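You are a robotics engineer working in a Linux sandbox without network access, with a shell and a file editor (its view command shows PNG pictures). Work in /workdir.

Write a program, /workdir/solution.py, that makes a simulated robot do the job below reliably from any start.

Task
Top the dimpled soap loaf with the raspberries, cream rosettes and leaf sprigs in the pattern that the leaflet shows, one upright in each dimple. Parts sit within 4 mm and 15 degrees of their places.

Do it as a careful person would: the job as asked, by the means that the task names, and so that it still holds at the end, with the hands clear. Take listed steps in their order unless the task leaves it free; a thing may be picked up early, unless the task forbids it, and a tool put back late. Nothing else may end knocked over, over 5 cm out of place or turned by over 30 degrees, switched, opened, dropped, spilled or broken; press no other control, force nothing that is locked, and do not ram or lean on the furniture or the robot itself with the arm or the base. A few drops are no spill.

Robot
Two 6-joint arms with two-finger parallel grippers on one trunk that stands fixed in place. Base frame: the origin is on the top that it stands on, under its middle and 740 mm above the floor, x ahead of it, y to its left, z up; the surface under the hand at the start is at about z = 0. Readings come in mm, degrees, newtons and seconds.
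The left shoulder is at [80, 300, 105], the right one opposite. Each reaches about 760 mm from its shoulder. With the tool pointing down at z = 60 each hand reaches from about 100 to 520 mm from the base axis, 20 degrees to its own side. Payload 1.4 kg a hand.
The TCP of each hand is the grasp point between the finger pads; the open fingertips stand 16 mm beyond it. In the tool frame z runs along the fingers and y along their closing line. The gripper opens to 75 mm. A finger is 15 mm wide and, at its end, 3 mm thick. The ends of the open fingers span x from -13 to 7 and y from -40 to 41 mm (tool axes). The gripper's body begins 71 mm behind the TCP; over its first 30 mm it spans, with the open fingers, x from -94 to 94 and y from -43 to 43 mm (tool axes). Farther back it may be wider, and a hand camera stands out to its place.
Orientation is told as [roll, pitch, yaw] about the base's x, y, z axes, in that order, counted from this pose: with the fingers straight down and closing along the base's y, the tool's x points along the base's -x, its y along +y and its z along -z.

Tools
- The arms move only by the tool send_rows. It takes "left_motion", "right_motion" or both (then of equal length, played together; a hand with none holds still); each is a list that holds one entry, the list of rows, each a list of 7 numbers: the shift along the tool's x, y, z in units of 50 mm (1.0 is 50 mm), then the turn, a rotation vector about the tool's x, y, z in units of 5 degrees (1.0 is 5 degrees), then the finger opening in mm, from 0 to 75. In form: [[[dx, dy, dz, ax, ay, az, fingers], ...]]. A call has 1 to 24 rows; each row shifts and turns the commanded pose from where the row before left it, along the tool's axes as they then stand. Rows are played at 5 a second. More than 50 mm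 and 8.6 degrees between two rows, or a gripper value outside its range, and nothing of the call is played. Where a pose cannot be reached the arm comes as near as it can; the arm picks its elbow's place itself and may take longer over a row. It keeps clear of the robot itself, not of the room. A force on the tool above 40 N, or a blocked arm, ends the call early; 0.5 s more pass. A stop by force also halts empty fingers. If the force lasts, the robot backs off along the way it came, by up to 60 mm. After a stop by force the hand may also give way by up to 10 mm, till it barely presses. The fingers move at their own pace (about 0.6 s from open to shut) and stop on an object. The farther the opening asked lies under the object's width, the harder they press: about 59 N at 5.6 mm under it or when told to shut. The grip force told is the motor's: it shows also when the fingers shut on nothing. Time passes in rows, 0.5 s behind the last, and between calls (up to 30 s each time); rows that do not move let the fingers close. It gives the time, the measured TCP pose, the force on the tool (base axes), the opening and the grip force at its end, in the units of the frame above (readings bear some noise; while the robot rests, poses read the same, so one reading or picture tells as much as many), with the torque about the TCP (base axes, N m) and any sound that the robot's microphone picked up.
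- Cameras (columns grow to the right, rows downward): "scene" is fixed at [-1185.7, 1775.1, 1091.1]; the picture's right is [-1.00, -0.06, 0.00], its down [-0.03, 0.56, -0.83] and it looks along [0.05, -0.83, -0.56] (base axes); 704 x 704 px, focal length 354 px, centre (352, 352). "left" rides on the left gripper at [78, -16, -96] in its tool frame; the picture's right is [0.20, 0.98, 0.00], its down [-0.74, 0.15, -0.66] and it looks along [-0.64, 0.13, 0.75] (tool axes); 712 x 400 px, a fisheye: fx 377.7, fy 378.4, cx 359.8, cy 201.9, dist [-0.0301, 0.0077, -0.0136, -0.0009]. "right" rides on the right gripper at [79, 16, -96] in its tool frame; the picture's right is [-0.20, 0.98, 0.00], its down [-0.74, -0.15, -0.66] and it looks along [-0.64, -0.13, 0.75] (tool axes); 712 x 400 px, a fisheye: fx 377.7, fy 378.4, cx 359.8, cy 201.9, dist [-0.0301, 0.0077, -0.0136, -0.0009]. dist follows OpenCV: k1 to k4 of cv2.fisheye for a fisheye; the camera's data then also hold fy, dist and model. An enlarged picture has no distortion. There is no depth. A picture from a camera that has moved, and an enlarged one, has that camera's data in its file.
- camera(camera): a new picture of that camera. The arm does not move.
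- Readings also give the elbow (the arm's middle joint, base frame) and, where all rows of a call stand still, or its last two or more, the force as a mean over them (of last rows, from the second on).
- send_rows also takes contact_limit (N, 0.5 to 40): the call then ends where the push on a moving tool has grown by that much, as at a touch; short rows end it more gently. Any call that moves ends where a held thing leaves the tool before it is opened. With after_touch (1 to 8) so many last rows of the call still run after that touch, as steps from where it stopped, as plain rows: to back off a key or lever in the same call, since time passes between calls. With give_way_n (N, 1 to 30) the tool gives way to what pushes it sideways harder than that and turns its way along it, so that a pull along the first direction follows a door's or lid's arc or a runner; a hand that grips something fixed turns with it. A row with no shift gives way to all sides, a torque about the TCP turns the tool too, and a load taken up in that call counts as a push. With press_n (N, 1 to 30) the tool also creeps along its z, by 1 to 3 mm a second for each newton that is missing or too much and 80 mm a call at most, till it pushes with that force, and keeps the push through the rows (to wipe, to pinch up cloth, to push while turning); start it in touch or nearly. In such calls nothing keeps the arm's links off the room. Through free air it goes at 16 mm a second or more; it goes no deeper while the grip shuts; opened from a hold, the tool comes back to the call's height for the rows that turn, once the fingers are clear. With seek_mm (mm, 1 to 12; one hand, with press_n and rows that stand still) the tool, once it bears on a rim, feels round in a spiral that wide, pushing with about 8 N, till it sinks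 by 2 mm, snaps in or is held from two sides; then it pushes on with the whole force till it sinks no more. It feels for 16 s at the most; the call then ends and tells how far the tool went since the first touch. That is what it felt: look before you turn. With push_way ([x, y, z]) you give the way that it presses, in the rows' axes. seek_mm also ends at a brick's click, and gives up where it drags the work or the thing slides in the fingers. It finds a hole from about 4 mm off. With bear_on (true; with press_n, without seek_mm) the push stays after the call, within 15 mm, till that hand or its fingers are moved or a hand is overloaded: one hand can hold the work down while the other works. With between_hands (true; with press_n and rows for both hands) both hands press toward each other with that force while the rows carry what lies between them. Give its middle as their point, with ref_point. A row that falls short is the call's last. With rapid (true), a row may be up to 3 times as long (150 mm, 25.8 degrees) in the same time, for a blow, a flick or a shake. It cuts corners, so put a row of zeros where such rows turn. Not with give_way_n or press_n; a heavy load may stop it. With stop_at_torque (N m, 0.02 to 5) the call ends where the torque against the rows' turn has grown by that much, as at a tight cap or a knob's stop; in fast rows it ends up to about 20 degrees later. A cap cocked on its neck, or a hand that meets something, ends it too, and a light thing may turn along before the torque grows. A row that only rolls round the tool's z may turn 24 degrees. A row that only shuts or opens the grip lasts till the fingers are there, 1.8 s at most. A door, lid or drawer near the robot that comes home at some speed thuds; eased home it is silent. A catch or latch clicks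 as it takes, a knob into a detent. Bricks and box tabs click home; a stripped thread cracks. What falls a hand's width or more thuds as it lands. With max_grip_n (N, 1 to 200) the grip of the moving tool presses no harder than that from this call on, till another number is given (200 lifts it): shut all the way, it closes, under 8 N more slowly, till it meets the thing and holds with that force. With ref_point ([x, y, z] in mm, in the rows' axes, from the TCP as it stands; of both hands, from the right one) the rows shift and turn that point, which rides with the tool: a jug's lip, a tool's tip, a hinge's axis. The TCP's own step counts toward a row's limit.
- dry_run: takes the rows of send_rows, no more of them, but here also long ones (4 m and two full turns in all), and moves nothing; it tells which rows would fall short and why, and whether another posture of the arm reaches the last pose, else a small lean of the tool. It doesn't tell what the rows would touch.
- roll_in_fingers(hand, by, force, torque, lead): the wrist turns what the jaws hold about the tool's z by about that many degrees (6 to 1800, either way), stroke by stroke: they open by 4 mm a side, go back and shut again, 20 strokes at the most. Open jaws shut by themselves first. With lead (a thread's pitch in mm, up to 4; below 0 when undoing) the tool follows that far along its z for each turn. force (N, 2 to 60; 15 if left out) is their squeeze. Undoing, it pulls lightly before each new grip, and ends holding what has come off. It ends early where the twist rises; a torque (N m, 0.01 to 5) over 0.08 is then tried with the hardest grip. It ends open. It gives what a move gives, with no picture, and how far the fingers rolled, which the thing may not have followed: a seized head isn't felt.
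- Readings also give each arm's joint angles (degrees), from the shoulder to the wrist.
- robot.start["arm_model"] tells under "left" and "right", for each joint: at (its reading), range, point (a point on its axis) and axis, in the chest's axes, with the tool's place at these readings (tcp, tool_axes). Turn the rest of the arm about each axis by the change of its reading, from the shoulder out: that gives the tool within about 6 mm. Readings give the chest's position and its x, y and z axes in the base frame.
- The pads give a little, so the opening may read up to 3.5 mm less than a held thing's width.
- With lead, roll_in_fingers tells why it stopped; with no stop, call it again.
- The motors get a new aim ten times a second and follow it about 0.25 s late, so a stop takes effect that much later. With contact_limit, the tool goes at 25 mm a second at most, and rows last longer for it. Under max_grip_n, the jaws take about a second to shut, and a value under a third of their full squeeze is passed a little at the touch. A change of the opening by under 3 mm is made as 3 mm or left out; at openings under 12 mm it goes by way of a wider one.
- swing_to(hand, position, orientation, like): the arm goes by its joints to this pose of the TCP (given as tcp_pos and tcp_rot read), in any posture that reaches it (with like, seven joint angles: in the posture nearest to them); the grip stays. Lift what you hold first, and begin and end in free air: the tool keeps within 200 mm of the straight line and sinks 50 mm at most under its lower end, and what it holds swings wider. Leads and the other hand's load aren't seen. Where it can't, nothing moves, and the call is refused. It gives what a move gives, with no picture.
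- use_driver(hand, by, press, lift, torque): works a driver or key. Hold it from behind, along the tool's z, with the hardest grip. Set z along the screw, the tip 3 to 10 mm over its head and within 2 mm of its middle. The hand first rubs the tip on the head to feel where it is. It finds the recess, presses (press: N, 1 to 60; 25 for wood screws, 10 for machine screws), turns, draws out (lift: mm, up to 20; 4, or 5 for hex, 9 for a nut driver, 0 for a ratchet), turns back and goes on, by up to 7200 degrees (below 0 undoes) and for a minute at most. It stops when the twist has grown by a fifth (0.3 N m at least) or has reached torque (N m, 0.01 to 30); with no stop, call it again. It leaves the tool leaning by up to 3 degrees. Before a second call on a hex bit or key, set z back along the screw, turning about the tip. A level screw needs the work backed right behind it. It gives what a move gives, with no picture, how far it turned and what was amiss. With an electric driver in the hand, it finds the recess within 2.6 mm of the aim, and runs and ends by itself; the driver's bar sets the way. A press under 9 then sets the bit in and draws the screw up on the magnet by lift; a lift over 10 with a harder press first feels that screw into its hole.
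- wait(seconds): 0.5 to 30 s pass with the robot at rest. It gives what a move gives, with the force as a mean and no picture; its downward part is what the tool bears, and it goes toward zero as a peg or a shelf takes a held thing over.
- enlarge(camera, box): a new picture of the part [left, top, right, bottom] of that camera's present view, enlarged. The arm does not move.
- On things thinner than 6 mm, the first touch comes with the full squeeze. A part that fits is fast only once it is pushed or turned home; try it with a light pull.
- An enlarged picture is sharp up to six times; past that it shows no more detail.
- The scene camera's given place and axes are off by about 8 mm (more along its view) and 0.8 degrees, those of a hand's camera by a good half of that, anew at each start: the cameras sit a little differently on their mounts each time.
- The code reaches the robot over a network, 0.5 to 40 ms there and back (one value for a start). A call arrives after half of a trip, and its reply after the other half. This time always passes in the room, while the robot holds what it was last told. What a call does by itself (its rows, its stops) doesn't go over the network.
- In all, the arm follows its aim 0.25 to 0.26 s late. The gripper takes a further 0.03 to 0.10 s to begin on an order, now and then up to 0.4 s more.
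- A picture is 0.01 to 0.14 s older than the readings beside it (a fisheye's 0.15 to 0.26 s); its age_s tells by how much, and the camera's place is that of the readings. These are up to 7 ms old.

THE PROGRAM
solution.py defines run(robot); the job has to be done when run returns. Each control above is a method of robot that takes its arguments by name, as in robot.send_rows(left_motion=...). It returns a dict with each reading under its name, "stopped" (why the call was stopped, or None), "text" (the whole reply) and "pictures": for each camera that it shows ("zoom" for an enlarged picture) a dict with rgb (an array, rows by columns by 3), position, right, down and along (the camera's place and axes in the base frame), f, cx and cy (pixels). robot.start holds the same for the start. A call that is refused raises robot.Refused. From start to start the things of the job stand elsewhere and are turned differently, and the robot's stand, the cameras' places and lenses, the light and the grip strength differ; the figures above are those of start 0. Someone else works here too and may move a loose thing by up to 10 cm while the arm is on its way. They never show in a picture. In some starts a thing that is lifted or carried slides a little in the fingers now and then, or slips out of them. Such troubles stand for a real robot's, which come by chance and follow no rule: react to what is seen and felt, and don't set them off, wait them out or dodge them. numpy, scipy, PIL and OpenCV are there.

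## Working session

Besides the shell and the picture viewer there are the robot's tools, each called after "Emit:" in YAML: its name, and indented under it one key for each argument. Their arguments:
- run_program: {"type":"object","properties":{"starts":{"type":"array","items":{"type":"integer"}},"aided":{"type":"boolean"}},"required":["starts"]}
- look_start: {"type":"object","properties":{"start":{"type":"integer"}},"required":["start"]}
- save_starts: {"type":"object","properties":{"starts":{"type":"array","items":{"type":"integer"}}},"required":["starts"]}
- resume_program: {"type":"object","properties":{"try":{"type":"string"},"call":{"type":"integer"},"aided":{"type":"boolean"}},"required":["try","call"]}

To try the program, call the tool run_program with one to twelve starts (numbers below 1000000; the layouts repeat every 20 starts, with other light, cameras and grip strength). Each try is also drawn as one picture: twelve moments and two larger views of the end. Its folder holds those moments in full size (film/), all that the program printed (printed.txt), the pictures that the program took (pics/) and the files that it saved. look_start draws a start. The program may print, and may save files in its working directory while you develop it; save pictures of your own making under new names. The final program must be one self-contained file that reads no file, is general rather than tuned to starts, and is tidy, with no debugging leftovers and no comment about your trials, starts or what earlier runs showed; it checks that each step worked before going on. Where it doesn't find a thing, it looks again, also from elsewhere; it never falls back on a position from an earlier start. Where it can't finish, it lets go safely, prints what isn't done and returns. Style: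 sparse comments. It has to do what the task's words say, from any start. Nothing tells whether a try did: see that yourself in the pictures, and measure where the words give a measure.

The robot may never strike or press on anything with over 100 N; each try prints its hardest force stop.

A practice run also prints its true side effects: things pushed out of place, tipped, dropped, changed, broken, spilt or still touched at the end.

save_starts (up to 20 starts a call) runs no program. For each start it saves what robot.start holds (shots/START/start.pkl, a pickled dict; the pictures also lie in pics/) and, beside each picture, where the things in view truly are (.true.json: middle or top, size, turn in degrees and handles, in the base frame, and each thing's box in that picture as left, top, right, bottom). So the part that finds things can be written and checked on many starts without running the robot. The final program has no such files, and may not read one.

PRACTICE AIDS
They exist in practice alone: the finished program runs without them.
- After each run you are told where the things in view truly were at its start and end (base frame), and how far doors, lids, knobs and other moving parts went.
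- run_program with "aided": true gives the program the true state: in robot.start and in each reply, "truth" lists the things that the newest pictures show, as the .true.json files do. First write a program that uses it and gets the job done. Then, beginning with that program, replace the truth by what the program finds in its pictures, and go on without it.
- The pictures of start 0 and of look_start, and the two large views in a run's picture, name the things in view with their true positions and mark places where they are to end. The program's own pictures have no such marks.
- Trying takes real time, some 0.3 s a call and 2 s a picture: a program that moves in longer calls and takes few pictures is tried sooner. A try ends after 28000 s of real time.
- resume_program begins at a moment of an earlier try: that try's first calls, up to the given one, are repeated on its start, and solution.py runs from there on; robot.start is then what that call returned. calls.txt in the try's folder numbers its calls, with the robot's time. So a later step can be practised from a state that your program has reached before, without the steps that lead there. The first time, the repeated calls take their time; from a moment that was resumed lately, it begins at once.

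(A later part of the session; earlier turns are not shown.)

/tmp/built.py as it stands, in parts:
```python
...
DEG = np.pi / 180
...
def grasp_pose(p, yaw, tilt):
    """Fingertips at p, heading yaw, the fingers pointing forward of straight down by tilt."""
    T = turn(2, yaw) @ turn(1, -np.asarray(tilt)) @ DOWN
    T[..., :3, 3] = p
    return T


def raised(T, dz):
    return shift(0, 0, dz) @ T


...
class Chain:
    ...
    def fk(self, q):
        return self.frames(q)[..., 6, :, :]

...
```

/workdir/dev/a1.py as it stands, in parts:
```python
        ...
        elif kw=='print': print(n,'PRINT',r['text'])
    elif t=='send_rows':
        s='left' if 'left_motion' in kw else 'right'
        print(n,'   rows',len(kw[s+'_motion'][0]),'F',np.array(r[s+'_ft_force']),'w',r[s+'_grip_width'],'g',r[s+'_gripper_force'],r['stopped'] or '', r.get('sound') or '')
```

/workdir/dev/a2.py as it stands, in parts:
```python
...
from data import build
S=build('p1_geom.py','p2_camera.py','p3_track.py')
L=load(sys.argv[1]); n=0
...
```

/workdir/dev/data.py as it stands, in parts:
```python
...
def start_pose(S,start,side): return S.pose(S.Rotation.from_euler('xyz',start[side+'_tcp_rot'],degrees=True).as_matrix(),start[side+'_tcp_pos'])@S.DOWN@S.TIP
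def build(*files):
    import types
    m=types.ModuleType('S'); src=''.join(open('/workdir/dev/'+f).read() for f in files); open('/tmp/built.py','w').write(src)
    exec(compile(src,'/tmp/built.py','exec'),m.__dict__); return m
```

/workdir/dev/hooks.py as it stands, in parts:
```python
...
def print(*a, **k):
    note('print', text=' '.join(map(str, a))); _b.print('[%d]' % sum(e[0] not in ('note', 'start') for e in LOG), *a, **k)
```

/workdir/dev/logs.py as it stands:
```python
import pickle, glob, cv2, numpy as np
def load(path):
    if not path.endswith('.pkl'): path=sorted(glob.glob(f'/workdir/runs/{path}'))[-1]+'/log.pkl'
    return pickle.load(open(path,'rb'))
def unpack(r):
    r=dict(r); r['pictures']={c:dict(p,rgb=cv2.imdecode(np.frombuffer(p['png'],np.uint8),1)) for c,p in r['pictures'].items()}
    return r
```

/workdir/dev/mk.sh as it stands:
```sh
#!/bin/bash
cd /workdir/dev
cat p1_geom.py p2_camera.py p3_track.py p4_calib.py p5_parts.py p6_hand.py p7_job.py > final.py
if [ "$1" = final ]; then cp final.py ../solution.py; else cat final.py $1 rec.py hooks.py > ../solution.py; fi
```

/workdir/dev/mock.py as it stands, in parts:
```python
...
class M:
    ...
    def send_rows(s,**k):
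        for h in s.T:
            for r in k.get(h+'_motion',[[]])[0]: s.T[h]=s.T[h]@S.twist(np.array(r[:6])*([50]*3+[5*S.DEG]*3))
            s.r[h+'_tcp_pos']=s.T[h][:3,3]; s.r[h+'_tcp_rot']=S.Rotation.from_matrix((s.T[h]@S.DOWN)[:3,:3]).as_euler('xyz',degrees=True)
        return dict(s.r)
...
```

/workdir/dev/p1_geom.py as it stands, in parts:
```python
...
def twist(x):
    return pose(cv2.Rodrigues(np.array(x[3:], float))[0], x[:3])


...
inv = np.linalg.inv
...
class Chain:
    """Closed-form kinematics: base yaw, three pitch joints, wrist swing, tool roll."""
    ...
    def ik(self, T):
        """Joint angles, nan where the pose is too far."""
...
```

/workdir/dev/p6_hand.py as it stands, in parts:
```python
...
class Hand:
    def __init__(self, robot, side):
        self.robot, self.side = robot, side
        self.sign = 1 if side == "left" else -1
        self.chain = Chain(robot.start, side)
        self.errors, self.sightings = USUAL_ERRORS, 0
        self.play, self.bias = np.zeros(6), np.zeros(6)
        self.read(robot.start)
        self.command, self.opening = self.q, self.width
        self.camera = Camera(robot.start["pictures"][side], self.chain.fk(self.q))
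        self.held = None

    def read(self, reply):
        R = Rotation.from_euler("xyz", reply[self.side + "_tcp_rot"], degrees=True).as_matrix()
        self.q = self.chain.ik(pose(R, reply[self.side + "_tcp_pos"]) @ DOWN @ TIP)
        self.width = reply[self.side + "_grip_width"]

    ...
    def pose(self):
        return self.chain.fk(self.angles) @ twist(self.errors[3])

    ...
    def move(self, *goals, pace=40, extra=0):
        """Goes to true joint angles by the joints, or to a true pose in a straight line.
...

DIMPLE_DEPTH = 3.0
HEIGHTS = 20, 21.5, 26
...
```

```bash
cd /workdir/dev && cat > a3.py <<'EOF'
import sys; from logs import *
np.set_printoptions(precision=2,suppress=True,linewidth=190,floatmode='fixed',sign=' ')
from data import build, start_pose
S=build('p1_geom.py')
L=load(sys.argv[1]); n=0
a,b=(int(x) for x in sys.argv[2:4])
start=L[0][2]; C={s:S.Chain(start,s) for s in('left','right')}
cmd={s:start_pose(S,start,s)@S.inv(S.TIP) for s in C}; q={s:C[s].ik(start_pose(S,start,s)) for s in C}; cq=dict(q)
for i,(t,kw,r) in enumerate(L):
    if t not in('note','start'): n+=1
    if t=='send_rows':
        s='left' if 'left_motion' in kw else 'right'
        for row in kw[s+'_motion'][0]: cmd[s]=cmd[s]@S.twist(np.array(row[:6])*np.repeat([50,5*S.DEG],3))
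        c=C[s].ik(cmd[s]@S.TIP); qq=C[s].ik(start_pose(S,r,s))
        if a<=n<=b: print(n,s[0],'%2d'%len(kw[s+'_motion'][0]),'dcmd',np.clip((c-cq[s])/S.DEG,-9.9,9.9),'dq',np.clip((qq-q[s])/S.DEG,-9.9,9.9),'cmd-q',(c-qq)/S.DEG,r['time_s'])
        q[s]=qq; cq[s]=c
EOF
python a3.py 007_start3 94 200
```

```text
94 l 24 dcmd [ 9.90 -9.90  9.90  9.49  9.90 -9.90] dq [ 9.90 -9.90  9.90  8.45  9.90 -9.90] cmd-q [ 0.42 -0.51  0.55  0.06  0.58  0.18] 231.4
95 l  7 dcmd [ 1.10  0.36  9.90 -9.90  0.43 -1.57] dq [ 1.74 -0.11  9.90 -9.90  0.94 -1.20] cmd-q [-0.22 -0.05  0.42 -0.23  0.07 -0.18] 233.3
97 l  4 dcmd [-0.48  0.95  1.64 -2.54  0.00 -0.25] dq [-0.47  0.95  1.61 -2.46 -0.01 -0.35] cmd-q [-0.23 -0.05  0.45 -0.31  0.08 -0.08] 234.8
98 l  5 dcmd [ 0.16  2.05  4.77 -6.79  0.00  0.14] dq [-0.02  2.03  4.71 -6.83 -0.00 -0.02] cmd-q [-0.05 -0.02  0.51 -0.26  0.08  0.09] 236.4
99 l  2 dcmd [ 0.02 -0.26 -0.24  0.53  0.00  0.00] dq [ 0.04  0.03 -0.03  0.10 -0.02 -0.06] cmd-q [-0.07 -0.32  0.31  0.17  0.10  0.15] 237.3
100 l  2 dcmd [ 0.04 -0.26  0.29  0.16 -0.00  0.18] dq [ 0.01 -0.12  0.06  0.37 -0.01  0.01] cmd-q [-0.05 -0.46  0.54 -0.04  0.10  0.31] 238.3
101 l  5 dcmd [-0.00 -0.00  0.00  0.00 -0.00 -0.00] dq [-0.20 -0.07  0.12 -0.06 -0.10 -0.00] cmd-q [ 0.15 -0.39  0.41  0.02  0.21  0.31] 240.6
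102 l  6 dcmd [-0.24 -2.32 -5.47  7.37 -0.13 -0.23] dq [-0.18 -2.20 -5.12  7.52 -0.06 -0.18] cmd-q [ 0.09 -0.50  0.06 -0.13  0.13  0.26] 242.4
103 l 19 dcmd [-9.90  9.90 -9.90  9.90 -0.01  0.18] dq [-9.90  9.90 -9.90  9.90  0.33  0.38] cmd-q [-0.34  0.14  0.09 -0.10 -0.21  0.07] 246.7
105 l  6 dcmd [ 0.82 -1.44  8.59 -7.94  0.77 -0.36] dq [ 0.43 -0.75  8.06 -7.60  0.23 -0.26] cmd-q [ 0.04 -0.55  0.61 -0.44  0.32 -0.03] 248.6
107 l  4 dcmd [-0.71 -0.06  2.08 -1.78 -0.28  0.10] dq [-0.47 -0.17  2.15 -1.78  0.03  0.13] cmd-q [-0.20 -0.44  0.54 -0.44  0.01 -0.06] 250.1
108 l  5 dcmd [ 0.00  0.00 -0.00  0.00  0.00  0.00] dq [ 0.04  0.08 -0.54  0.16 -0.01 -0.06] cmd-q [-0.24 -0.52  1.08 -0.60  0.02 -0.00] 251.8
109 l  6 dcmd [ 0.16  1.29 -9.01  7.82  0.01  0.04] dq [ 0.19  0.67 -8.15  7.27  0.03  0.09] cmd-q [-0.27  0.10  0.22 -0.05 -0.01 -0.04] 253.6
111 l 20 dcmd [ 9.90 -9.90  9.90 -9.90 -0.49 -0.06] dq [ 9.90 -9.90  9.90 -9.90 -0.89 -0.71] cmd-q [ 0.38 -0.01  0.54 -0.51  0.40  0.60] 258.6
113 l 14 dcmd [ 9.90  4.16 -3.80 -0.46  0.24  0.17] dq [ 9.90  3.80 -3.75 -0.54  0.42  0.65] cmd-q [ 0.09  0.35  0.48 -0.43  0.22  0.12] 262.4
115 l  3 dcmd [ 0.38  0.77  1.69 -2.38  0.28  0.34] dq [ 0.40  1.14  1.51 -2.14  0.23  0.30] cmd-q [ 0.08 -0.01  0.67 -0.67  0.27  0.16] 263.8
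116 l  5 dcmd [-0.60  2.01  4.36 -6.41 -0.60 -0.37] dq [-0.11  1.89  4.36 -6.36  0.00 -0.01] cmd-q [-0.42  0.10  0.66 -0.73 -0.33 -0.19] 265.4
117 l  5 dcmd [-0.00 -0.00  0.00  0.00 -0.00 -0.00] dq [-0.32  0.29  0.07 -0.07 -0.33 -0.12] cmd-q [-0.10 -0.19  0.59 -0.66  0.00 -0.07] 267.7
118 l  6 dcmd [ 0.02 -2.42 -5.04  7.36  0.05  0.14] dq [-0.07 -1.94 -4.67  7.01  0.06 -0.17] cmd-q [-0.01 -0.67  0.22 -0.32 -0.01  0.23] 269.5
119 l 20 dcmd [-9.90  9.90 -9.90  9.90 -7.55 -9.90] dq [-9.90  9.90 -9.90  9.90 -7.07 -9.90] cmd-q [-0.34 -0.28  0.76 -0.48 -0.49 -0.18] 274.0
121 l  6 dcmd [ 0.26 -0.90  7.65 -7.27  0.12  0.02] dq [ 0.04 -0.43  7.49 -7.05 -0.15 -0.07] cmd-q [-0.11 -0.75  0.92 -0.70 -0.22 -0.09] 275.9
123 l  4 dcmd [ 0.49 -0.11  2.30 -2.21  0.62  0.15] dq [ 0.46 -0.08  2.10 -2.11  0.36  0.07] cmd-q [-0.09 -0.78  1.13 -0.80  0.05 -0.01] 277.4
124 l  3 dcmd [-0.60 -0.20  0.38 -0.13 -0.64 -0.17] dq [-0.32 -0.29  0.52 -0.21 -0.29 -0.12] cmd-q [-0.38 -0.68  0.99 -0.72 -0.30 -0.07] 278.5
125 l  5 dcmd [-0.00  0.00 -0.00  0.00  0.00 -0.00] dq [-0.06  0.02 -0.06  0.12 -0.22 -0.07] cmd-q [-0.31 -0.71  1.05 -0.85 -0.08  0.01] 280.1
126 l  6 dcmd [ 0.17  0.67 -7.58  7.41  0.00  0.04] dq [ 0.15  0.10 -6.75  6.56  0.08  0.16] cmd-q [-0.29 -0.13  0.21  0.01 -0.16 -0.12] 281.8
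128 l 21 dcmd [ 9.90 -9.90  9.90 -9.90  7.56  9.90] dq [ 9.90 -9.90  9.90 -9.90  7.20  9.90] cmd-q [ 0.08  0.28  0.60 -0.77  0.20  0.10] 287.0
130 l  3 dcmd [ 0.25  0.67  1.69 -2.34  0.31  0.20] dq [ 0.16  0.83  1.60 -2.33  0.21  0.06] cmd-q [ 0.17  0.12  0.68 -0.78  0.31  0.24] 288.4
131 l  5 dcmd [ 0.04  1.95  4.09 -6.03  0.03  0.02] dq [ 0.26  1.91  4.18 -6.19  0.04  0.25] cmd-q [-0.04  0.15  0.60 -0.63  0.29  0.01] 289.9
132 l  2 dcmd [-0.59  0.18 -0.48  0.46 -0.20 -0.39] dq [-0.35  0.03 -0.08  0.05 -0.04 -0.24] cmd-q [-0.29  0.31  0.20 -0.22  0.13 -0.15] 290.9
133 l  5 dcmd [ 0.00 -0.00  0.00 -0.00  0.00  0.00] dq [-0.26  0.19  0.03 -0.02  0.15 -0.25] cmd-q [-0.03  0.12  0.17 -0.20 -0.03  0.11] 293.2
134 l  5 dcmd [-0.07 -2.61 -4.34  6.41  0.06 -0.12] dq [-0.02 -1.88 -4.32  6.50 -0.01 -0.02] cmd-q [-0.08 -0.61  0.15 -0.29  0.04  0.01] 294.8
135 l 20 dcmd [-9.90  9.90 -9.90  9.90 -5.18 -9.90] dq [-9.90  9.90 -9.90  9.90 -4.87 -9.90] cmd-q [-0.30 -0.45  1.17 -0.59 -0.26 -0.16] 299.3
137 l  6 dcmd [ 0.16 -1.41  8.50 -7.54  0.80  0.13] dq [-0.03 -0.99  8.66 -7.35  0.25 -0.15] cmd-q [-0.11 -0.88  1.01 -0.78  0.29  0.12] 301.2
138 l  2 dcmd [ 0.00 -0.32  0.22  0.20 -0.22  0.24] dq [ 0.08 -0.25  0.06 -0.03 -0.00 -0.00] cmd-q [-0.19 -0.95  1.17 -0.55  0.07  0.36] 302.2
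140 l  4 dcmd [ 0.56  0.12  2.10 -2.28  0.01 -0.03] dq [ 0.59 -0.25  2.37 -2.16  0.07  0.49] cmd-q [-0.22 -0.58  0.90 -0.67  0.02 -0.16] 303.7
141 l  3 dcmd [-0.64  0.55 -0.25  0.44  0.02 -0.45] dq [-0.42  0.07 -0.03  0.21 -0.04 -0.34] cmd-q [-0.43 -0.10  0.68 -0.44  0.08 -0.27] 304.8
142 l  5 dcmd [-0.00 -0.00  0.00 -0.00 -0.00 -0.00] dq [ 0.01 -0.07  0.13 -0.10  0.09  0.01] cmd-q [-0.44 -0.03  0.56 -0.34 -0.01 -0.28] 306.6
143 l  6 dcmd [ 0.25  0.46 -7.81  7.13  0.04  0.21] dq [ 0.06  0.71 -8.00  7.16  0.02 -0.13] cmd-q [-0.25 -0.28  0.74 -0.37  0.00  0.06] 308.3
145 l 18 dcmd [ 9.90 -9.90  9.90 -9.90  4.46  9.90] dq [ 9.90 -9.90  9.90 -9.90  4.30  9.90] cmd-q [ 0.16  0.15  0.59 -0.43  0.16  0.34] 312.9
147 l  3 dcmd [ 0.19  0.82  1.41 -2.14  0.25  0.19] dq [ 0.37  1.07  1.26 -1.72  0.31  0.17] cmd-q [-0.02 -0.10  0.74 -0.85  0.10  0.35] 314.3
148 l  3 dcmd [-0.58 -0.25 -0.48 -0.26 -0.61  0.16] dq [-0.31  0.04 -0.39 -0.45 -0.33  0.28] cmd-q [-0.29 -0.39  0.65 -0.66 -0.18  0.22] 315.4
149 l  5 dcmd [ 0.15  2.11  4.51 -5.72  0.22 -0.48] dq [ 0.07  1.35  4.75 -5.90 -0.01 -0.03] cmd-q [-0.21  0.37  0.42 -0.48  0.05 -0.22] 317.1
150 l  2 dcmd [ 0.03  0.61 -0.56  0.49  0.01 -0.25] dq [-0.10  0.88 -0.34  0.37  0.03 -0.29] cmd-q [-0.08  0.11  0.20 -0.36  0.04 -0.18] 318.0
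151 l  3 dcmd [-0.06 -0.98  0.25 -0.42  0.01  0.55] dq [-0.08 -0.44  0.10 -0.36 -0.08  0.02] cmd-q [-0.06 -0.43  0.36 -0.42  0.13  0.35] 319.1
152 l  5 dcmd [-0.00 -0.00  0.00 -0.00 -0.00 -0.00] dq [-0.01 -0.14  0.04 -0.10  0.04  0.18] cmd-q [-0.05 -0.29  0.32 -0.32  0.09  0.17] 321.3
153 l  5 dcmd [-0.10 -2.14 -4.50  6.47 -0.07 -0.11] dq [ 0.00 -1.71 -4.30  6.11 -0.00  0.00] cmd-q [-0.15 -0.73  0.12  0.04  0.02  0.05] 322.8
154 l 17 dcmd [-9.90  9.90 -9.90  9.90 -0.01 -0.05] dq [-9.90  9.90 -9.90  9.90  0.41  0.04] cmd-q [-0.41 -0.10  0.49 -0.54 -0.39 -0.03] 326.8
156 l  6 dcmd [ 0.20 -0.67  7.18 -6.92  0.61  0.07] dq [-0.05 -0.46  7.06 -7.00  0.12  0.04] cmd-q [-0.15 -0.31  0.61 -0.47  0.10  0.00] 328.7
158 l  5 dcmd [ 0.59  0.13  2.37 -2.23 -0.16  0.00] dq [ 0.40 -0.06  2.38 -2.02 -0.03 -0.09] cmd-q [ 0.04 -0.13  0.60 -0.67 -0.03  0.10] 330.4
159 l  2 dcmd [-0.13  0.29 -0.48 -0.08  0.24  0.17] dq [-0.03  0.05 -0.04 -0.20  0.10 -0.03] cmd-q [-0.06  0.11  0.17 -0.56  0.11  0.31] 331.3
160 l  5 dcmd [ 0.00  0.00  0.00  0.00  0.00  0.00] dq [ 0.12  0.03  0.01 -0.23  0.23  0.12] cmd-q [-0.18  0.08  0.16 -0.33 -0.12  0.19] 333.1
161 l  6 dcmd [ 0.03  0.07 -6.88  6.96  0.03 -0.14] dq [-0.03  0.01 -6.51  6.40 -0.10 -0.03] cmd-q [-0.12  0.15 -0.21  0.23  0.02  0.08] 334.8
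163 l 19 dcmd [ 9.90 -9.90  9.90 -9.90 -2.35 -9.51] dq [ 9.90 -9.90  9.90 -9.90 -2.36 -9.41] cmd-q [ 0.04  0.10  0.29 -0.00  0.02 -0.02] 339.6
165 l  3 dcmd [-0.11  0.60  1.64 -2.15 -0.00 -0.33] dq [-0.05  0.58  1.55 -1.83  0.00 -0.25] cmd-q [-0.02  0.12  0.37 -0.33  0.02 -0.10] 341.0
166 l  5 dcmd [-0.02  1.95  4.11 -6.05  0.02  0.16] dq [ 0.03  1.69  4.28 -6.09  0.08 -0.06] cmd-q [-0.07  0.38  0.20 -0.29 -0.04  0.12] 342.6
167 l  2 dcmd [ 0.03  0.36 -0.52  0.21  0.03  0.20] dq [ 0.19  0.20 -0.05  0.04  0.09  0.38] cmd-q [-0.24  0.53 -0.27 -0.12 -0.10 -0.07] 343.5
168 l  2 dcmd [-0.39  0.08 -0.14  0.00  0.04 -0.32] dq [-0.61  0.28 -0.39  0.14 -0.16 -0.41] cmd-q [-0.02  0.33 -0.02 -0.25  0.11  0.01] 344.4
169 l  5 dcmd [-0.00 -0.00  0.00 -0.00 -0.00 -0.00] dq [ 0.03  0.51 -0.26  0.04  0.05  0.03] cmd-q [-0.06 -0.18  0.24 -0.30  0.06 -0.01] 346.8
170 l  6 dcmd [-0.01 -2.23 -4.80  6.86 -0.09  0.08] dq [-0.02 -1.85 -4.63  6.78  0.02 -0.12] cmd-q [-0.05 -0.56  0.06 -0.21 -0.05  0.18] 348.5
171 l 17 dcmd [-9.90  1.53 -9.90  9.90  1.99  9.86] dq [-9.90  1.27 -9.90  9.90  1.95  9.75] cmd-q [-0.12 -0.30  0.56 -0.17 -0.01  0.29] 352.5
173 l  6 dcmd [ 0.11 -0.51  7.28 -6.82  0.20  0.19] dq [ 0.15 -0.21  7.15 -6.54  0.24  0.34] cmd-q [-0.15 -0.60  0.68 -0.45 -0.05  0.14] 354.4
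175 l  4 dcmd [ 0.64 -0.03  2.18 -2.20 -0.73 -0.46] dq [ 0.51 -0.16  2.09 -2.15 -0.39  0.01] cmd-q [-0.03 -0.47  0.76 -0.51 -0.39 -0.33] 355.9
176 l  3 dcmd [-0.62  0.53  0.20 -0.17  0.21 -0.34] dq [-0.28  0.09  0.18 -0.07  0.03 -0.37] cmd-q [-0.37 -0.03  0.79 -0.61 -0.21 -0.30] 357.0
177 l  5 dcmd [ 0.00 -0.00  0.00  0.00  0.00  0.00] dq [-0.17 -0.10  0.16 -0.16 -0.11 -0.07] cmd-q [-0.19  0.07  0.63 -0.45 -0.10 -0.22] 358.8
178 l  6 dcmd [ 0.09 -0.91 -6.90  7.22 -0.05  0.22] dq [-0.01 -0.48 -6.43  6.91 -0.00 -0.01] cmd-q [-0.09 -0.35  0.16 -0.14 -0.15  0.01] 360.5
180 l 16 dcmd [ 9.90 -6.02  9.90 -9.90 -0.00  0.21] dq [ 9.90 -6.45  9.90 -9.90  0.07  0.46] cmd-q [-0.31  0.07  0.16 -0.26 -0.22 -0.24] 364.9
182 l  3 dcmd [-0.51  0.52  1.71 -2.30  0.02 -0.26] dq [-0.69  0.51  1.40 -1.92 -0.17 -0.48] cmd-q [-0.14  0.08  0.46 -0.64 -0.03 -0.02] 366.3
183 l  2 dcmd [ 0.64 -0.24 -0.26 -0.32  0.39  0.39] dq [ 0.22 -0.09  0.15 -0.56  0.03  0.12] cmd-q [ 0.28 -0.07  0.05 -0.40  0.33  0.25] 367.2
184 l  5 dcmd [ 0.00  2.27  4.50 -6.00  0.00  0.00] dq [ 0.31  2.08  4.23 -6.00  0.32  0.21] cmd-q [-0.03  0.11  0.32 -0.39  0.01  0.04] 368.8
185 l  2 dcmd [-0.61 -0.23 -0.50  0.42 -0.63 -0.36] dq [-0.50  0.07 -0.27  0.29 -0.36 -0.39] cmd-q [-0.15 -0.19  0.09 -0.26 -0.26  0.07] 369.7
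186 l  2 dcmd [ 0.59 -0.00  0.45 -0.39  0.61  0.33] dq [ 0.18 -0.06  0.14 -0.17  0.00 -0.02] cmd-q [ 0.26 -0.13  0.41 -0.48  0.35  0.41] 370.6
187 l  5 dcmd [-0.00 -0.00  0.00  0.00 -0.00 -0.00] dq [ 0.21 -0.03  0.03 -0.09  0.35  0.31] cmd-q [ 0.05 -0.10  0.37 -0.39 -0.01  0.10] 373.0
188 l  6 dcmd [-0.18 -2.49 -5.00  7.05 -0.15 -0.15] dq [-0.14 -1.86 -4.75  6.81 -0.01 -0.04] cmd-q [ 0.00 -0.73  0.13 -0.14 -0.14 -0.01] 374.7
189 l 14 dcmd [-9.90 -1.08 -9.90  9.90 -5.30 -9.90] dq [-9.90 -1.65 -9.90  9.90 -5.26 -9.90] cmd-q [-0.41 -0.17  0.38 -0.28 -0.18 -0.31] 378.1
191 l  6 dcmd [-0.24 -0.70  7.33 -7.45  0.14  0.02] dq [-0.26 -0.30  6.70 -6.78  0.10 -0.22] cmd-q [-0.40 -0.57  1.01 -0.95 -0.14 -0.07] 380.0
192 l  2 dcmd [-0.13  0.25  0.51 -0.53  0.04  0.37] dq [-0.14 -0.01  0.70 -0.70  0.02  0.16] cmd-q [-0.39 -0.31  0.82 -0.78 -0.13  0.14] 380.9
194 l  4 dcmd [ 0.99  0.59  1.38 -1.57  0.59  0.17] dq [ 0.49  0.46  1.20 -1.42  0.17  0.26] cmd-q [ 0.12 -0.18  1.01 -0.93  0.28  0.05] 382.4
195 l  3 dcmd [ 0.18 -0.54  0.36 -0.36  0.22 -0.35] dq [ 0.37 -0.30  0.42 -0.37  0.50 -0.21] cmd-q [-0.07 -0.42  0.95 -0.92  0.00 -0.09] 383.6
196 l  5 dcmd [-0.00 -0.00  0.00 -0.00 -0.00 -0.00] dq [ 0.28 -0.03  0.21 -0.29  0.22  0.28] cmd-q [-0.35 -0.39  0.73 -0.62 -0.22 -0.38] 385.3
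197 l  6 dcmd [ 0.22 -0.54 -6.88  7.12  0.16  0.33] dq [ 0.10 -0.43 -6.60  6.67  0.05  0.03] cmd-q [-0.23 -0.50  0.46 -0.17 -0.10 -0.07] 387.1
199 l 16 dcmd [ 9.90  9.90  2.43 -9.90  4.15  9.90] dq [ 9.90  9.90  2.38 -9.90  3.99  9.90] cmd-q [-0.03  0.06  0.50 -0.36  0.06  0.03] 391.2
```

```bash
cd /workdir/dev && sed -i 's/self.command, self.opening = self.q, self.width/self.command, self.opening = self.q, min(self.width, 75)/; s/^DIMPLE_DEPTH = 3.0/DIMPLE_DEPTH = 5.0/' p6_hand.py && cat > ex5.py <<'EOF'


def run(robot):
    np.set_printoptions(precision=2,suppress=True,linewidth=190,floatmode='fixed',sign=' ')
    h = Hand(robot, 'left')
    p = h.pose[:3, 3]
    h.move(grasp_pose((min(p[0] - 60, 290), p[1], max(p[2], 135)), 0, 12 * DEG))
    T = grasp_pose((300, 60, 150), -0.5, 15 * DEG)
    def show(tag, r=None):
        if r: h.read(r)
        _b.print(tag, (h.q - h.command) / DEG, h.chain.fk(h.q)[:3, 3] - h.chain.fk(h.command)[:3, 3], r and (r['time_s'], r['left_grip_width'], r['left_gripper_force']))
    def still(n, w=None, **k):
        return robot.send_rows(left_motion=[[[0] * 6 + [h.opening if w is None else w]] * n], **k)
    h.move(h.chain.ik(T)); show('moved')
    for s in (0.5, 0.5, 2): show('wait', robot.wait(seconds=s))
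    for k in range(8): show('1 row', still(1))
    for k in range(6): show('6 rows', still(6))
    h.move(raised(T, -20), pace=15); show('moved')
    for w in (40, 30, 40, 30): show('grip', still(1, w))
    show('grip', still(1, 0, max_grip_n=3)); show('wait', robot.wait(seconds=1))
    show('grip', still(1, 30)); h.opening = 30
    show('grip', still(1, 0, max_grip_n=1)); show('wait', robot.wait(seconds=1))
    show('grip', still(1, 30))
    for k in range(4): show('other', robot.send_rows(right_motion=[[[0] * 6 + [75]] * 3]))
    for k in range(10): show('tiny', robot.send_rows(left_motion=[[[0, 0, 0.002 * (-1) ** k, 0, 0, 0, 30]] * 1]))
EOF
./mk.sh ex5.py
```

```text
(no output)
```

Emit:
run_program:
  starts: [3,9]
  aided: true

```text
start 3: the program ran to its end; ended at 53 s after 44 calls; force stops 0; side effects: none; picture: runs/008_start3/film.png
truly, at the start (base frame, mm): dimpled soap loaf middle [312.0, 91.0, 44.0], turned -79.0 degrees; raspberry embed middle [271.0, 428.0, 14.0], turned -90.0 degrees; raspberry embed middle [271.0, 382.0, 14.0], turned -43.0 degrees; raspberry embed middle [272.0, 336.0, 14.0], turned 4.0 degrees; raspberry embed middle [317.0, 428.0, 14.0], turned 51.0 degrees; raspberry embed middle [360.0, 372.0, 14.0], turned -37.0 degrees; raspberry embed middle [318.0, 336.0, 14.0], turned 145.0 degrees; raspberry embed middle [363.0, 428.0, 14.0], turned -168.0 degrees; raspberry embed middle [357.0, 330.0, 14.0], turned 5.0 degrees; cream rosette middle [273.0, -149.0, 15.0], turned -90.0 degrees; cream rosette middle [273.0, -195.0, 15.0], turned -43.0 degrees; cream rosette middle [273.0, -241.0, 15.0], turned 4.0 degrees; cream rosette middle [319.0, -149.0, 15.0], turned 51.0 degrees; cream rosette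 middle [319.0, -195.0, 15.0], turned 98.0 degrees; cream rosette middle [319.0, -241.0, 15.0], turned 145.0 degrees; leaf sprig middle [365.0, -149.0, 17.0], turned -90.0 degrees
truly, at the end (base frame, mm): dimpled soap loaf middle [247.0, 113.0, 44.0], turned -81.0 degrees; raspberry embed middle [271.0, 428.0, 14.0], turned -90.0 degrees; raspberry embed middle [271.0, 382.0, 14.0], turned -43.0 degrees; raspberry embed middle [272.0, 336.0, 14.0], turned 4.0 degrees; raspberry embed middle [317.0, 428.0, 14.0], turned 51.0 degrees; raspberry embed middle [360.0, 372.0, 14.0], turned -37.0 degrees; raspberry embed middle [318.0, 336.0, 14.0], turned 145.0 degrees; raspberry embed middle [363.0, 428.0, 14.0], turned -168.0 degrees; raspberry embed middle [357.0, 330.0, 14.0], turned 5.0 degrees; cream rosette middle [273.0, -149.0, 15.0], turned -90.0 degrees; cream rosette middle [273.0, -195.0, 15.0], turned -43.0 degrees; cream rosette middle [273.0, -241.0, 15.0], turned 4.0 degrees; cream rosette middle [319.0, -149.0, 15.0], turned 51.0 degrees; cream rosette middle [319.0, -195.0, 15.0], turned 98.0 degrees; cream rosette middle [319.0, -241.0, 15.0], turned 145.0 degrees; leaf sprig middle [365.0, -149.0, 17.0], turned -90.0 degrees
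6  1.12 -0.57] (16.9, 74.9, 0.0)
6 rows [-0.00 -0.56  0.81 -0.39  0.03  0.03] [-1.26  1.12 -0.57] (18.6, 74.9, 0.0)
6 rows [-0.02 -0.54  0.79 -0.39  0.03  0.01] [-1.26  1.02 -0.57] (20.4, 74.9, 0.0)
6 rows [-0.02 -0.54  0.79 -0.39  0.03  0.01] [-1.26  1.02 -0.57] (22.1, 74.9, 0.1)
6 rows [-0.02 -0.54  0.76 -0.37  0.03  0.01] [-1.26  1.02 -0.47] (23.9, 74.9, 0.0)
6 rows [ 0.02 -0.55  0.75 -0.35  0.04  0.05] [-1.16  1.22 -0.37] (25.6, 74.9, 0.0)
moved [-0.28  0.29 -0.33  0.23 -0.36 -0.20] [-0.16 -0.82 -0.14] None
grip [-0.28  0.29 -0.33  0.23 -0.36 -0.20] [-0.16 -0.82 -0.14] (28.1, 39.9, 0.0)
grip [-0.07  0.05  0.16 -0.09 -0.14 -0.09] [-0.18  0.13 -1.04] (29.0, 30.0, 0.0)
grip [-0.07  0.02  0.23 -0.11 -0.14 -0.09] [-0.28  0.23 -1.14] (30.0, 39.9, 0.0)
grip [-0.10 -0.01  0.13 -0.08 -0.20 -0.20] [-0.15  0.03 -0.53] (30.9, 30.0, 0.0)
grip [-0.19  0.01  0.10 -0.05 -0.27 -0.10] [-0.35 -0.16 -0.53] (33.2, 0.0, 10.0)
wait [-0.18  0.03  0.08 -0.05 -0.26 -0.09] [-0.25 -0.16 -0.53] (34.8, 0.0, 10.1)
grip [-0.14  0.01  0.10 -0.06 -0.25 -0.06] [-0.15  0.04 -0.53] (35.7, 30.0, 0.1)
grip [-0.16 -0.05  0.13 -0.03 -0.23  0.02] [-0.45  0.13 -0.33] (38.1, 0.0, 9.8)
wait [-0.16 -0.05  0.13 -0.03 -0.23  0.02] [-0.45  0.13 -0.33] (39.6, 0.0, 10.2)
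grip [-0.13 -0.03  0.10 -0.02 -0.25 -0.04] [-0.25  0.24 -0.33] (40.5, 30.0, 0.0)
other [-0.12 -0.01  0.09 -0.02 -0.25 -0.03] [-0.15  0.24 -0.33] (41.7, 30.0, 0.1)
other [-0.16 -0.05  0.13 -0.03 -0.23  0.02] [-0.45  0.13 -0.33] (42.8, 30.0, 0.0)
other [-0.15 -0.03  0.11 -0.02 -0.23  0.03] [-0.35  0.13 -0.33] (44.0, 30.0, 0.0)
other [-0.15 -0.03  0.11 -0.02 -0.23  0.03] [-0.35  0.13 -0.33] (45.1, 30.0, 0.0)
tiny [-0.15 -0.03  0.11 -0.02 -0.23  0.03] [-0.35  0.13 -0.33] (45.9, 30.0, 0.1)
tiny [-0.15 -0.03  0.11 -0.02 -0.23  0.03] [-0.35  0.13 -0.33] (46.6, 30.0, 0.1)
tiny [-0.15 -0.03  0.11 -0.02 -0.23  0.03] [-0.35  0.13 -0.33] (47.4, 30.0, 0.0)
tiny [-0.15 -0.03  0.11 -0.02 -0.23  0.03] [-0.35  0.13 -0.33] (48.1, 30.0, 0.1)
tiny [-0.15 -0.03  0.11 -0.02 -0.23  0.03] [-0.35  0.13 -0.33] (48.8, 30.0, 0.1)
tiny [-0.15 -0.03  0.11 -0.02 -0.23  0.03] [-0.35  0.13 -0.33] (49.6, 30.0, 0.2)
tiny [-0.15 -0.03  0.11 -0.02 -0.23  0.03] [-0.35  0.13 -0.33] (50.3, 30.0, 0.2)
tiny [-0.15 -0.03  0.11 -0.02 -0.23  0.03] [-0.35  0.13 -0.33] (51.1, 30.0, 0.1)
tiny [-0.15 -0.03  0.11 -0.02 -0.23  0.03] [-0.35  0.13 -0.33] (51.8, 30.0, 0.1)
tiny [-0.15 -0.03  0.11 -0.02 -0.23  0.03] [-0.35  0.13 -0.33] (52.5, 30.0, 0.1)
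[44] real 58 s, cpu 1 s, 48 entries

start 9: the program ran to its end; ended at 53 s after 44 calls; force stops 0; side effects: none; picture: runs/008_start9/film.png
truly, at the start (base frame, mm): dimpled soap loaf middle [331.0, 53.0, 44.0], turned -88.0 degrees; raspberry embed middle [270.0, 352.0, 14.0], turned 139.0 degrees; raspberry embed middle [371.0, 286.0, 14.0], turned 70.0 degrees; raspberry embed middle [271.0, 290.0, 14.0], turned 5.0 degrees; raspberry embed middle [315.0, 383.0, 14.0], turned 52.0 degrees; raspberry embed middle [316.0, 337.0, 14.0], turned 99.0 degrees; raspberry embed middle [317.0, 291.0, 14.0], turned 146.0 degrees; raspberry embed middle [361.0, 384.0, 14.0], turned -167.0 degrees; raspberry embed middle [362.0, 338.0, 14.0], turned -120.0 degrees; cream rosette middle [273.0, -199.0, 15.0], turned -90.0 degrees; cream rosette middle [273.0, -245.0, 15.0], turned -43.0 degrees; cream rosette middle [273.0, -291.0, 15.0], turned 4.0 degrees; cream rosette middle [319.0, -199.0, 15.0], turned 51.0 degrees; cream rosette middle [319.0, -245.0, 15.0], turned 98.0 degrees; cream rosette middle [319.0, -291.0, 15.0], turned 145.0 degrees; leaf sprig middle [365.0, -199.0, 17.0], turned -90.0 degrees
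truly, at the end (base frame, mm): dimpled soap loaf middle [331.0, 53.0, 44.0], turned -88.0 degrees; raspberry embed middle [270.0, 352.0, 14.0], turned 139.0 degrees; raspberry embed middle [371.0, 286.0, 14.0], turned 70.0 degrees; raspberry embed middle [271.0, 290.0, 14.0], turned 5.0 degrees; raspberry embed middle [315.0, 383.0, 14.0], turned 52.0 degrees; raspberry embed middle [316.0, 337.0, 14.0], turned 99.0 degrees; raspberry embed middle [317.0, 291.0, 14.0], turned 146.0 degrees; raspberry embed middle [361.0, 384.0, 14.0], turned -167.0 degrees; raspberry embed middle [362.0, 338.0, 14.0], turned -120.0 degrees; cream rosette middle [273.0, -199.0, 15.0], turned -90.0 degrees; cream rosette middle [273.0, -245.0, 15.0], turned -43.0 degrees; cream rosette middle [273.0, -291.0, 15.0], turned 4.0 degrees; cream rosette middle [319.0, -199.0, 15.0], turned 51.0 degrees; cream rosette middle [319.0, -245.0, 15.0], turned 98.0 degrees; cream rosette middle [319.0, -291.0, 15.0], turned 145.0 degrees; leaf sprig middle [365.0, -199.0, 17.0], turned -90.0 degrees
.25  1.66 -0.34] (16.8, 75.1, 0.0)
6 rows [ 0.13 -0.60  0.82 -0.33  0.17  0.09] [-1.25  1.66 -0.44] (18.6, 75.1, 0.1)
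6 rows [ 0.13 -0.60  0.82 -0.33  0.17  0.09] [-1.25  1.66 -0.44] (20.3, 75.1, 0.0)
6 rows [ 0.12 -0.61  0.84 -0.33  0.17  0.08] [-1.35  1.66 -0.44] (22.1, 75.1, 0.0)
6 rows [ 0.10 -0.60  0.82 -0.33  0.17  0.07] [-1.35  1.56 -0.44] (23.8, 75.1, 0.1)
6 rows [ 0.10 -0.60  0.82 -0.33  0.17  0.07] [-1.35  1.56 -0.44] (25.5, 75.1, 0.0)
moved [-0.28  0.31 -0.06  0.34 -0.14 -0.19] [-1.73 -0.22 -1.58] None
grip [-0.06  0.16  0.07  0.02 -0.06  0.05] [-0.27  0.11 -1.26] (28.2, 40.0, 0.1)
grip [-0.09  0.26 -0.05  0.14 -0.04  0.01] [-0.49 -0.07 -1.27] (29.2, 30.0, 0.1)
grip [-0.01  0.04  0.27 -0.08  0.05  0.10] [-0.58  0.39 -1.46] (30.1, 40.0, 0.1)
grip [-0.05  0.16 -0.24  0.31  0.04  0.06] [-0.48 -0.01  0.14] (31.0, 30.0, 0.0)
grip [ 0.04  0.12 -0.04  0.12  0.09  0.24] [-0.19  0.38 -0.56] (33.4, 0.0, 9.9)
wait [ 0.04  0.12 -0.04  0.12  0.09  0.24] [-0.19  0.38 -0.56] (34.9, 0.0, 9.5)
grip [-0.03  0.09 -0.02  0.18 -0.03  0.17] [-0.47  0.51 -0.46] (35.9, 30.0, 0.0)
grip [ 0.04  0.06  0.05  0.12  0.00 -0.05] [-0.37  0.60 -0.66] (38.2, 0.0, 10.0)
wait [ 0.04  0.06  0.05  0.12  0.00 -0.05] [-0.37  0.60 -0.66] (39.7, 0.0, 9.8)
grip [-0.01  0.10 -0.00  0.25 -0.05 -0.01] [-0.69  0.83 -0.67] (40.7, 30.0, 0.1)
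other [ 0.00  0.11 -0.02  0.26 -0.05  0.00] [-0.59  0.83 -0.67] (41.8, 30.0, 0.0)
other [-0.01  0.02  0.07  0.16 -0.08 -0.00] [-0.56  0.82 -0.56] (42.9, 30.0, 0.0)
other [-0.01  0.02  0.07  0.16 -0.08 -0.00] [-0.56  0.82 -0.56] (44.1, 30.0, 0.0)
other [-0.02  0.04  0.05  0.16 -0.08 -0.01] [-0.56  0.72 -0.56] (45.2, 30.0, 0.1)
tiny [-0.02  0.04  0.05  0.16 -0.08 -0.01] [-0.56  0.72 -0.56] (46.0, 30.0, 0.1)
tiny [-0.02  0.04  0.03  0.18 -0.08 -0.01] [-0.56  0.72 -0.46] (46.7, 30.0, 0.0)
tiny [-0.02  0.04  0.03  0.18 -0.08 -0.01] [-0.56  0.72 -0.46] (47.4, 30.0, 0.0)
tiny [-0.01  0.06  0.01  0.19 -0.08 -0.00] [-0.46  0.72 -0.46] (48.2, 30.0, 0.0)
tiny [ 0.02  0.04  0.05  0.17 -0.09 -0.06] [-0.36  0.93 -0.56] (48.9, 30.0, 0.2)
tiny [ 0.01  0.06  0.03  0.17 -0.10 -0.08] [-0.36  0.83 -0.56] (49.7, 30.0, 0.1)
tiny [ 0.01  0.06  0.03  0.17 -0.10 -0.08] [-0.36  0.83 -0.56] (50.4, 30.0, 0.1)
tiny [ 0.01  0.06  0.03  0.17 -0.10 -0.08] [-0.36  0.83 -0.56] (51.1, 30.0, 0.1)
tiny [ 0.01  0.06  0.00  0.19 -0.10 -0.08] [-0.36  0.83 -0.46] (51.9, 30.0, 0.0)
tiny [-0.08  0.06  0.01  0.19 -0.10 -0.07] [-0.76  0.42 -0.46] (52.6, 30.0, 0.1)
[44] real 55 s, cpu 1 s, 48 entries
```

```bash
cd /workdir/runs; head -16 008_start3/printed.txt; head -16 008_start9/printed.txt
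```

```text
moved [ 0.03 -0.63  0.96 -0.40  0.17  0.06] [-1.79  1.41 -0.88] None
wait [ 0.01 -0.54  0.82 -0.33  0.06  0.03] [-1.48  1.34 -0.78] (5.6, 74.9, 0.0)
wait [-0.00 -0.63  0.94 -0.45  0.03  0.03] [-1.46  1.32 -0.77] (6.7, 74.9, 0.0)
wait [-0.00 -0.60  0.88 -0.42  0.03  0.03] [-1.36  1.22 -0.67] (9.2, 74.9, 0.1)
1 row [-0.00 -0.60  0.88 -0.42  0.03  0.03] [-1.36  1.22 -0.67] (9.9, 74.9, 0.1)
1 row [-0.00 -0.60  0.88 -0.42  0.03  0.03] [-1.36  1.22 -0.67] (10.7, 74.9, 0.1)
1 row [-0.00 -0.60  0.88 -0.42  0.03  0.03] [-1.36  1.22 -0.67] (11.4, 74.9, 0.2)
1 row [-0.00 -0.60  0.88 -0.42  0.03  0.03] [-1.36  1.22 -0.67] (12.2, 74.9, 0.1)
1 row [-0.00 -0.60  0.88 -0.42  0.03  0.03] [-1.36  1.22 -0.67] (12.9, 74.9, 0.1)
1 row [-0.02 -0.58  0.86 -0.42  0.03  0.01] [-1.36  1.12 -0.67] (13.7, 74.9, 0.1)
1 row [-0.02 -0.58  0.86 -0.42  0.03  0.01] [-1.36  1.12 -0.67] (14.4, 74.9, 0.0)
1 row [-0.02 -0.57  0.83 -0.40  0.03  0.01] [-1.36  1.12 -0.57] (15.1, 74.9, 0.1)
6 rows [-0.00 -0.56  0.81 -0.39  0.03  0.03] [-1.26  1.12 -0.57] (16.9, 74.9, 0.0)
6 rows [-0.00 -0.56  0.81 -0.39  0.03  0.03] [-1.26  1.12 -0.57] (18.6, 74.9, 0.0)
6 rows [-0.02 -0.54  0.79 -0.39  0.03  0.01] [-1.26  1.02 -0.57] (20.4, 74.9, 0.0)
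6 rows [-0.02 -0.54  0.79 -0.39  0.03  0.01] [-1.26  1.02 -0.57] (22.1, 74.9, 0.1)
moved [ 0.15 -0.60  0.82 -0.33  0.18  0.11] [-1.15  1.76 -0.44] None
wait [ 0.19 -0.61  0.81 -0.31  0.19  0.15] [-1.05  1.96 -0.34] (5.6, 75.1, 0.0)
wait [ 0.16 -0.61  0.81 -0.31  0.18  0.13] [-1.15  1.86 -0.34] (6.7, 75.1, 0.1)
wait [ 0.16 -0.61  0.81 -0.31  0.18  0.13] [-1.15  1.86 -0.34] (9.2, 75.1, 0.1)
1 row [ 0.16 -0.61  0.81 -0.31  0.18  0.13] [-1.15  1.86 -0.34] (9.9, 75.1, 0.1)
1 row [ 0.16 -0.61  0.81 -0.31  0.18  0.13] [-1.15  1.86 -0.34] (10.7, 75.1, 0.1)
1 row [ 0.15 -0.59  0.79 -0.31  0.18  0.11] [-1.15  1.76 -0.34] (11.4, 75.1, 0.0)
1 row [ 0.15 -0.59  0.79 -0.31  0.18  0.11] [-1.15  1.76 -0.34] (12.1, 75.1, 0.0)
1 row [ 0.14 -0.61  0.81 -0.31  0.18  0.10] [-1.25  1.76 -0.34] (12.9, 75.1, 0.1)
1 row [ 0.14 -0.61  0.81 -0.31  0.18  0.10] [-1.25  1.76 -0.34] (13.6, 75.1, 0.0)
1 row [ 0.14 -0.61  0.81 -0.31  0.18  0.10] [-1.25  1.76 -0.34] (14.4, 75.1, 0.0)
1 row [ 0.14 -0.61  0.81 -0.31  0.18  0.10] [-1.25  1.76 -0.34] (15.1, 75.1, 0.1)
6 rows [ 0.13 -0.59  0.79 -0.31  0.17  0.09] [-1.25  1.66 -0.34] (16.8, 75.1, 0.0)
6 rows [ 0.13 -0.60  0.82 -0.33  0.17  0.09] [-1.25  1.66 -0.44] (18.6, 75.1, 0.1)
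6 rows [ 0.13 -0.60  0.82 -0.33  0.17  0.09] [-1.25  1.66 -0.44] (20.3, 75.1, 0.0)
6 rows [ 0.12 -0.61  0.84 -0.33  0.17  0.08] [-1.35  1.66 -0.44] (22.1, 75.1, 0.0)
```

```bash
cd /workdir/dev && cat > a4.py <<'EOF'
import sys; from logs import *
np.set_printoptions(precision=2,suppress=True,linewidth=190,floatmode='fixed',sign=' ')
from data import build, start_pose
S=build('p1_geom.py')
L=load(sys.argv[1]); n=0
start=L[0][2]; C={s:S.Chain(start,s) for s in('left','right')}
for i,(t,kw,r) in enumerate(L):
    if t in('send_rows','wait'):
        n+=1
        s='left'
        qq=C[s].ik(start_pose(S,r,s))/S.DEG
        if 19<n<36: print(n,t,r['left_tcp_pos'],r['left_tcp_rot'],r['left_joint angles'],qq, r['left_elbow'])
EOF
python a4.py 008_start9; python - <<'EOF'
from logs import *
L=load('007_start3')
r=[r for t,kw,r in L if t=='camera'][20]
print({k:v for k,v in list(r['pictures'].values())[0].items() if k!='png'}); print(r['text'], r['taken'])
EOF
```

```text
20 send_rows [298.6, 60.6, 151.2] [-0.1, -16.1, -28.6] [45.2, 9.6, 0.0, 87.6, 67.3, 94.4, 16.0] [-45.21   9.57  73.78  81.15  -4.45 -15.99] [105.0, 254.9, 365.1]
21 send_rows [300.0, 61.0, 151.5] [-0.2, -16.4, -28.6] [45.0, 9.5, 0.0, 87.6, 67.1, 94.4, 15.8] [-44.99   9.43  73.91  80.83  -4.38 -15.75] [105.0, 254.9, 365.1]
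22 send_rows [299.8, 60.8, 151.5] [-0.2, -16.3, -28.6] [45.1, 9.5, 0.0, 87.6, 67.2, 94.4, 15.8] [-45.02   9.53  73.79  80.96  -4.36 -15.79] [105.0, 254.9, 365.1]
23 send_rows [299.7, 61.3, 151.3] [-0.3, -16.4, -28.6] [45.0, 9.4, 0.0, 87.8, 67.0, 94.3, 15.8] [-44.94   9.30  74.11  80.73  -4.27 -15.70] [104.0, 256.1, 366.1]
24 send_rows [299.8, 60.9, 152.9] [-0.3, -16.4, -28.6] [45.0, 9.4, 0.0, 87.4, 67.4, 94.3, 15.8] [-44.97   9.43  73.60  81.12  -4.28 -15.74] [105.0, 254.9, 364.9]
25 send_rows [300.1, 61.3, 152.2] [-0.3, -16.4, -28.7] [44.9, 9.4, 0.0, 87.6, 67.1, 94.3, 15.6] [-44.89   9.39  73.81  80.94  -4.23 -15.56] [105.1, 256.1, 366.0]
26 wait [300.1, 61.3, 152.2] [-0.3, -16.4, -28.7] [44.9, 9.4, 0.0, 87.6, 67.1, 94.3, 15.6] [-44.89   9.39  73.81  80.94  -4.23 -15.56] [105.1, 256.1, 366.0]
27 send_rows [299.8, 61.4, 152.3] [-0.2, -16.4, -28.7] [45.0, 9.4, 0.0, 87.6, 67.2, 94.3, 15.6] [-44.96   9.36  73.82  80.99  -4.34 -15.63] [105.0, 255.0, 366.0]
28 send_rows [299.9, 61.5, 152.1] [-0.3, -16.4, -28.4] [44.9, 9.3, 0.0, 87.7, 67.2, 94.4, 15.9] [-44.89   9.33  73.90  80.93  -4.31 -15.85] [103.9, 256.0, 366.1]
29 wait [299.9, 61.5, 152.1] [-0.3, -16.4, -28.4] [44.9, 9.3, 0.0, 87.7, 67.2, 94.4, 15.9] [-44.89   9.33  73.90  80.93  -4.31 -15.85] [103.9, 256.0, 366.1]
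30 send_rows [299.6, 61.7, 152.1] [-0.2, -16.3, -28.5] [45.0, 9.3, 0.0, 87.6, 67.3, 94.4, 15.9] [-44.94   9.37  73.84  81.07  -4.36 -15.80] [103.9, 256.0, 366.1]
31 send_rows [299.7, 61.7, 152.1] [-0.2, -16.3, -28.5] [45.0, 9.3, 0.0, 87.6, 67.3, 94.4, 15.9] [-44.92   9.38  73.82  81.07  -4.36 -15.79] [103.9, 256.0, 366.1]
32 send_rows [299.7, 61.7, 152.2] [-0.2, -16.4, -28.5] [45.0, 9.3, 0.0, 87.6, 67.3, 94.4, 15.9] [-44.94   9.29  73.92  80.97  -4.39 -15.80] [103.9, 256.0, 366.1]
33 send_rows [299.7, 61.7, 152.2] [-0.2, -16.4, -28.5] [45.0, 9.3, 0.0, 87.6, 67.3, 94.4, 15.9] [-44.94   9.29  73.92  80.97  -4.39 -15.80] [103.9, 256.0, 366.1]
34 send_rows [299.7, 61.6, 152.2] [-0.2, -16.4, -28.5] [45.0, 9.3, 0.0, 87.6, 67.3, 94.4, 15.9] [-44.95   9.31  73.90  80.98  -4.39 -15.81] [103.9, 256.0, 366.1]
35 send_rows [299.7, 61.6, 152.2] [-0.2, -16.4, -28.5] [45.0, 9.3, 0.0, 87.6, 67.3, 94.4, 15.9] [-44.95   9.31  73.90  80.98  -4.39 -15.81] [103.9, 256.0, 366.1]
{'position': array([128.3, 127.6, 321.9]), 'right': array([0.2833, 0.759 , 0.5863]), 'down': array([ 0.5102, -0.6369,  0.5779]), 'along': array([ 0.812 ,  0.1354, -0.5677]), 'f': 377.7, 'cx': 359.8, 'cy': 201.9, 'fy': 378.4, 'dist': array([-0.0301,  0.0077, -0.0136, -0.0009]), 'model': 'fisheye', 'age_s': 0.201}
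taken 
```

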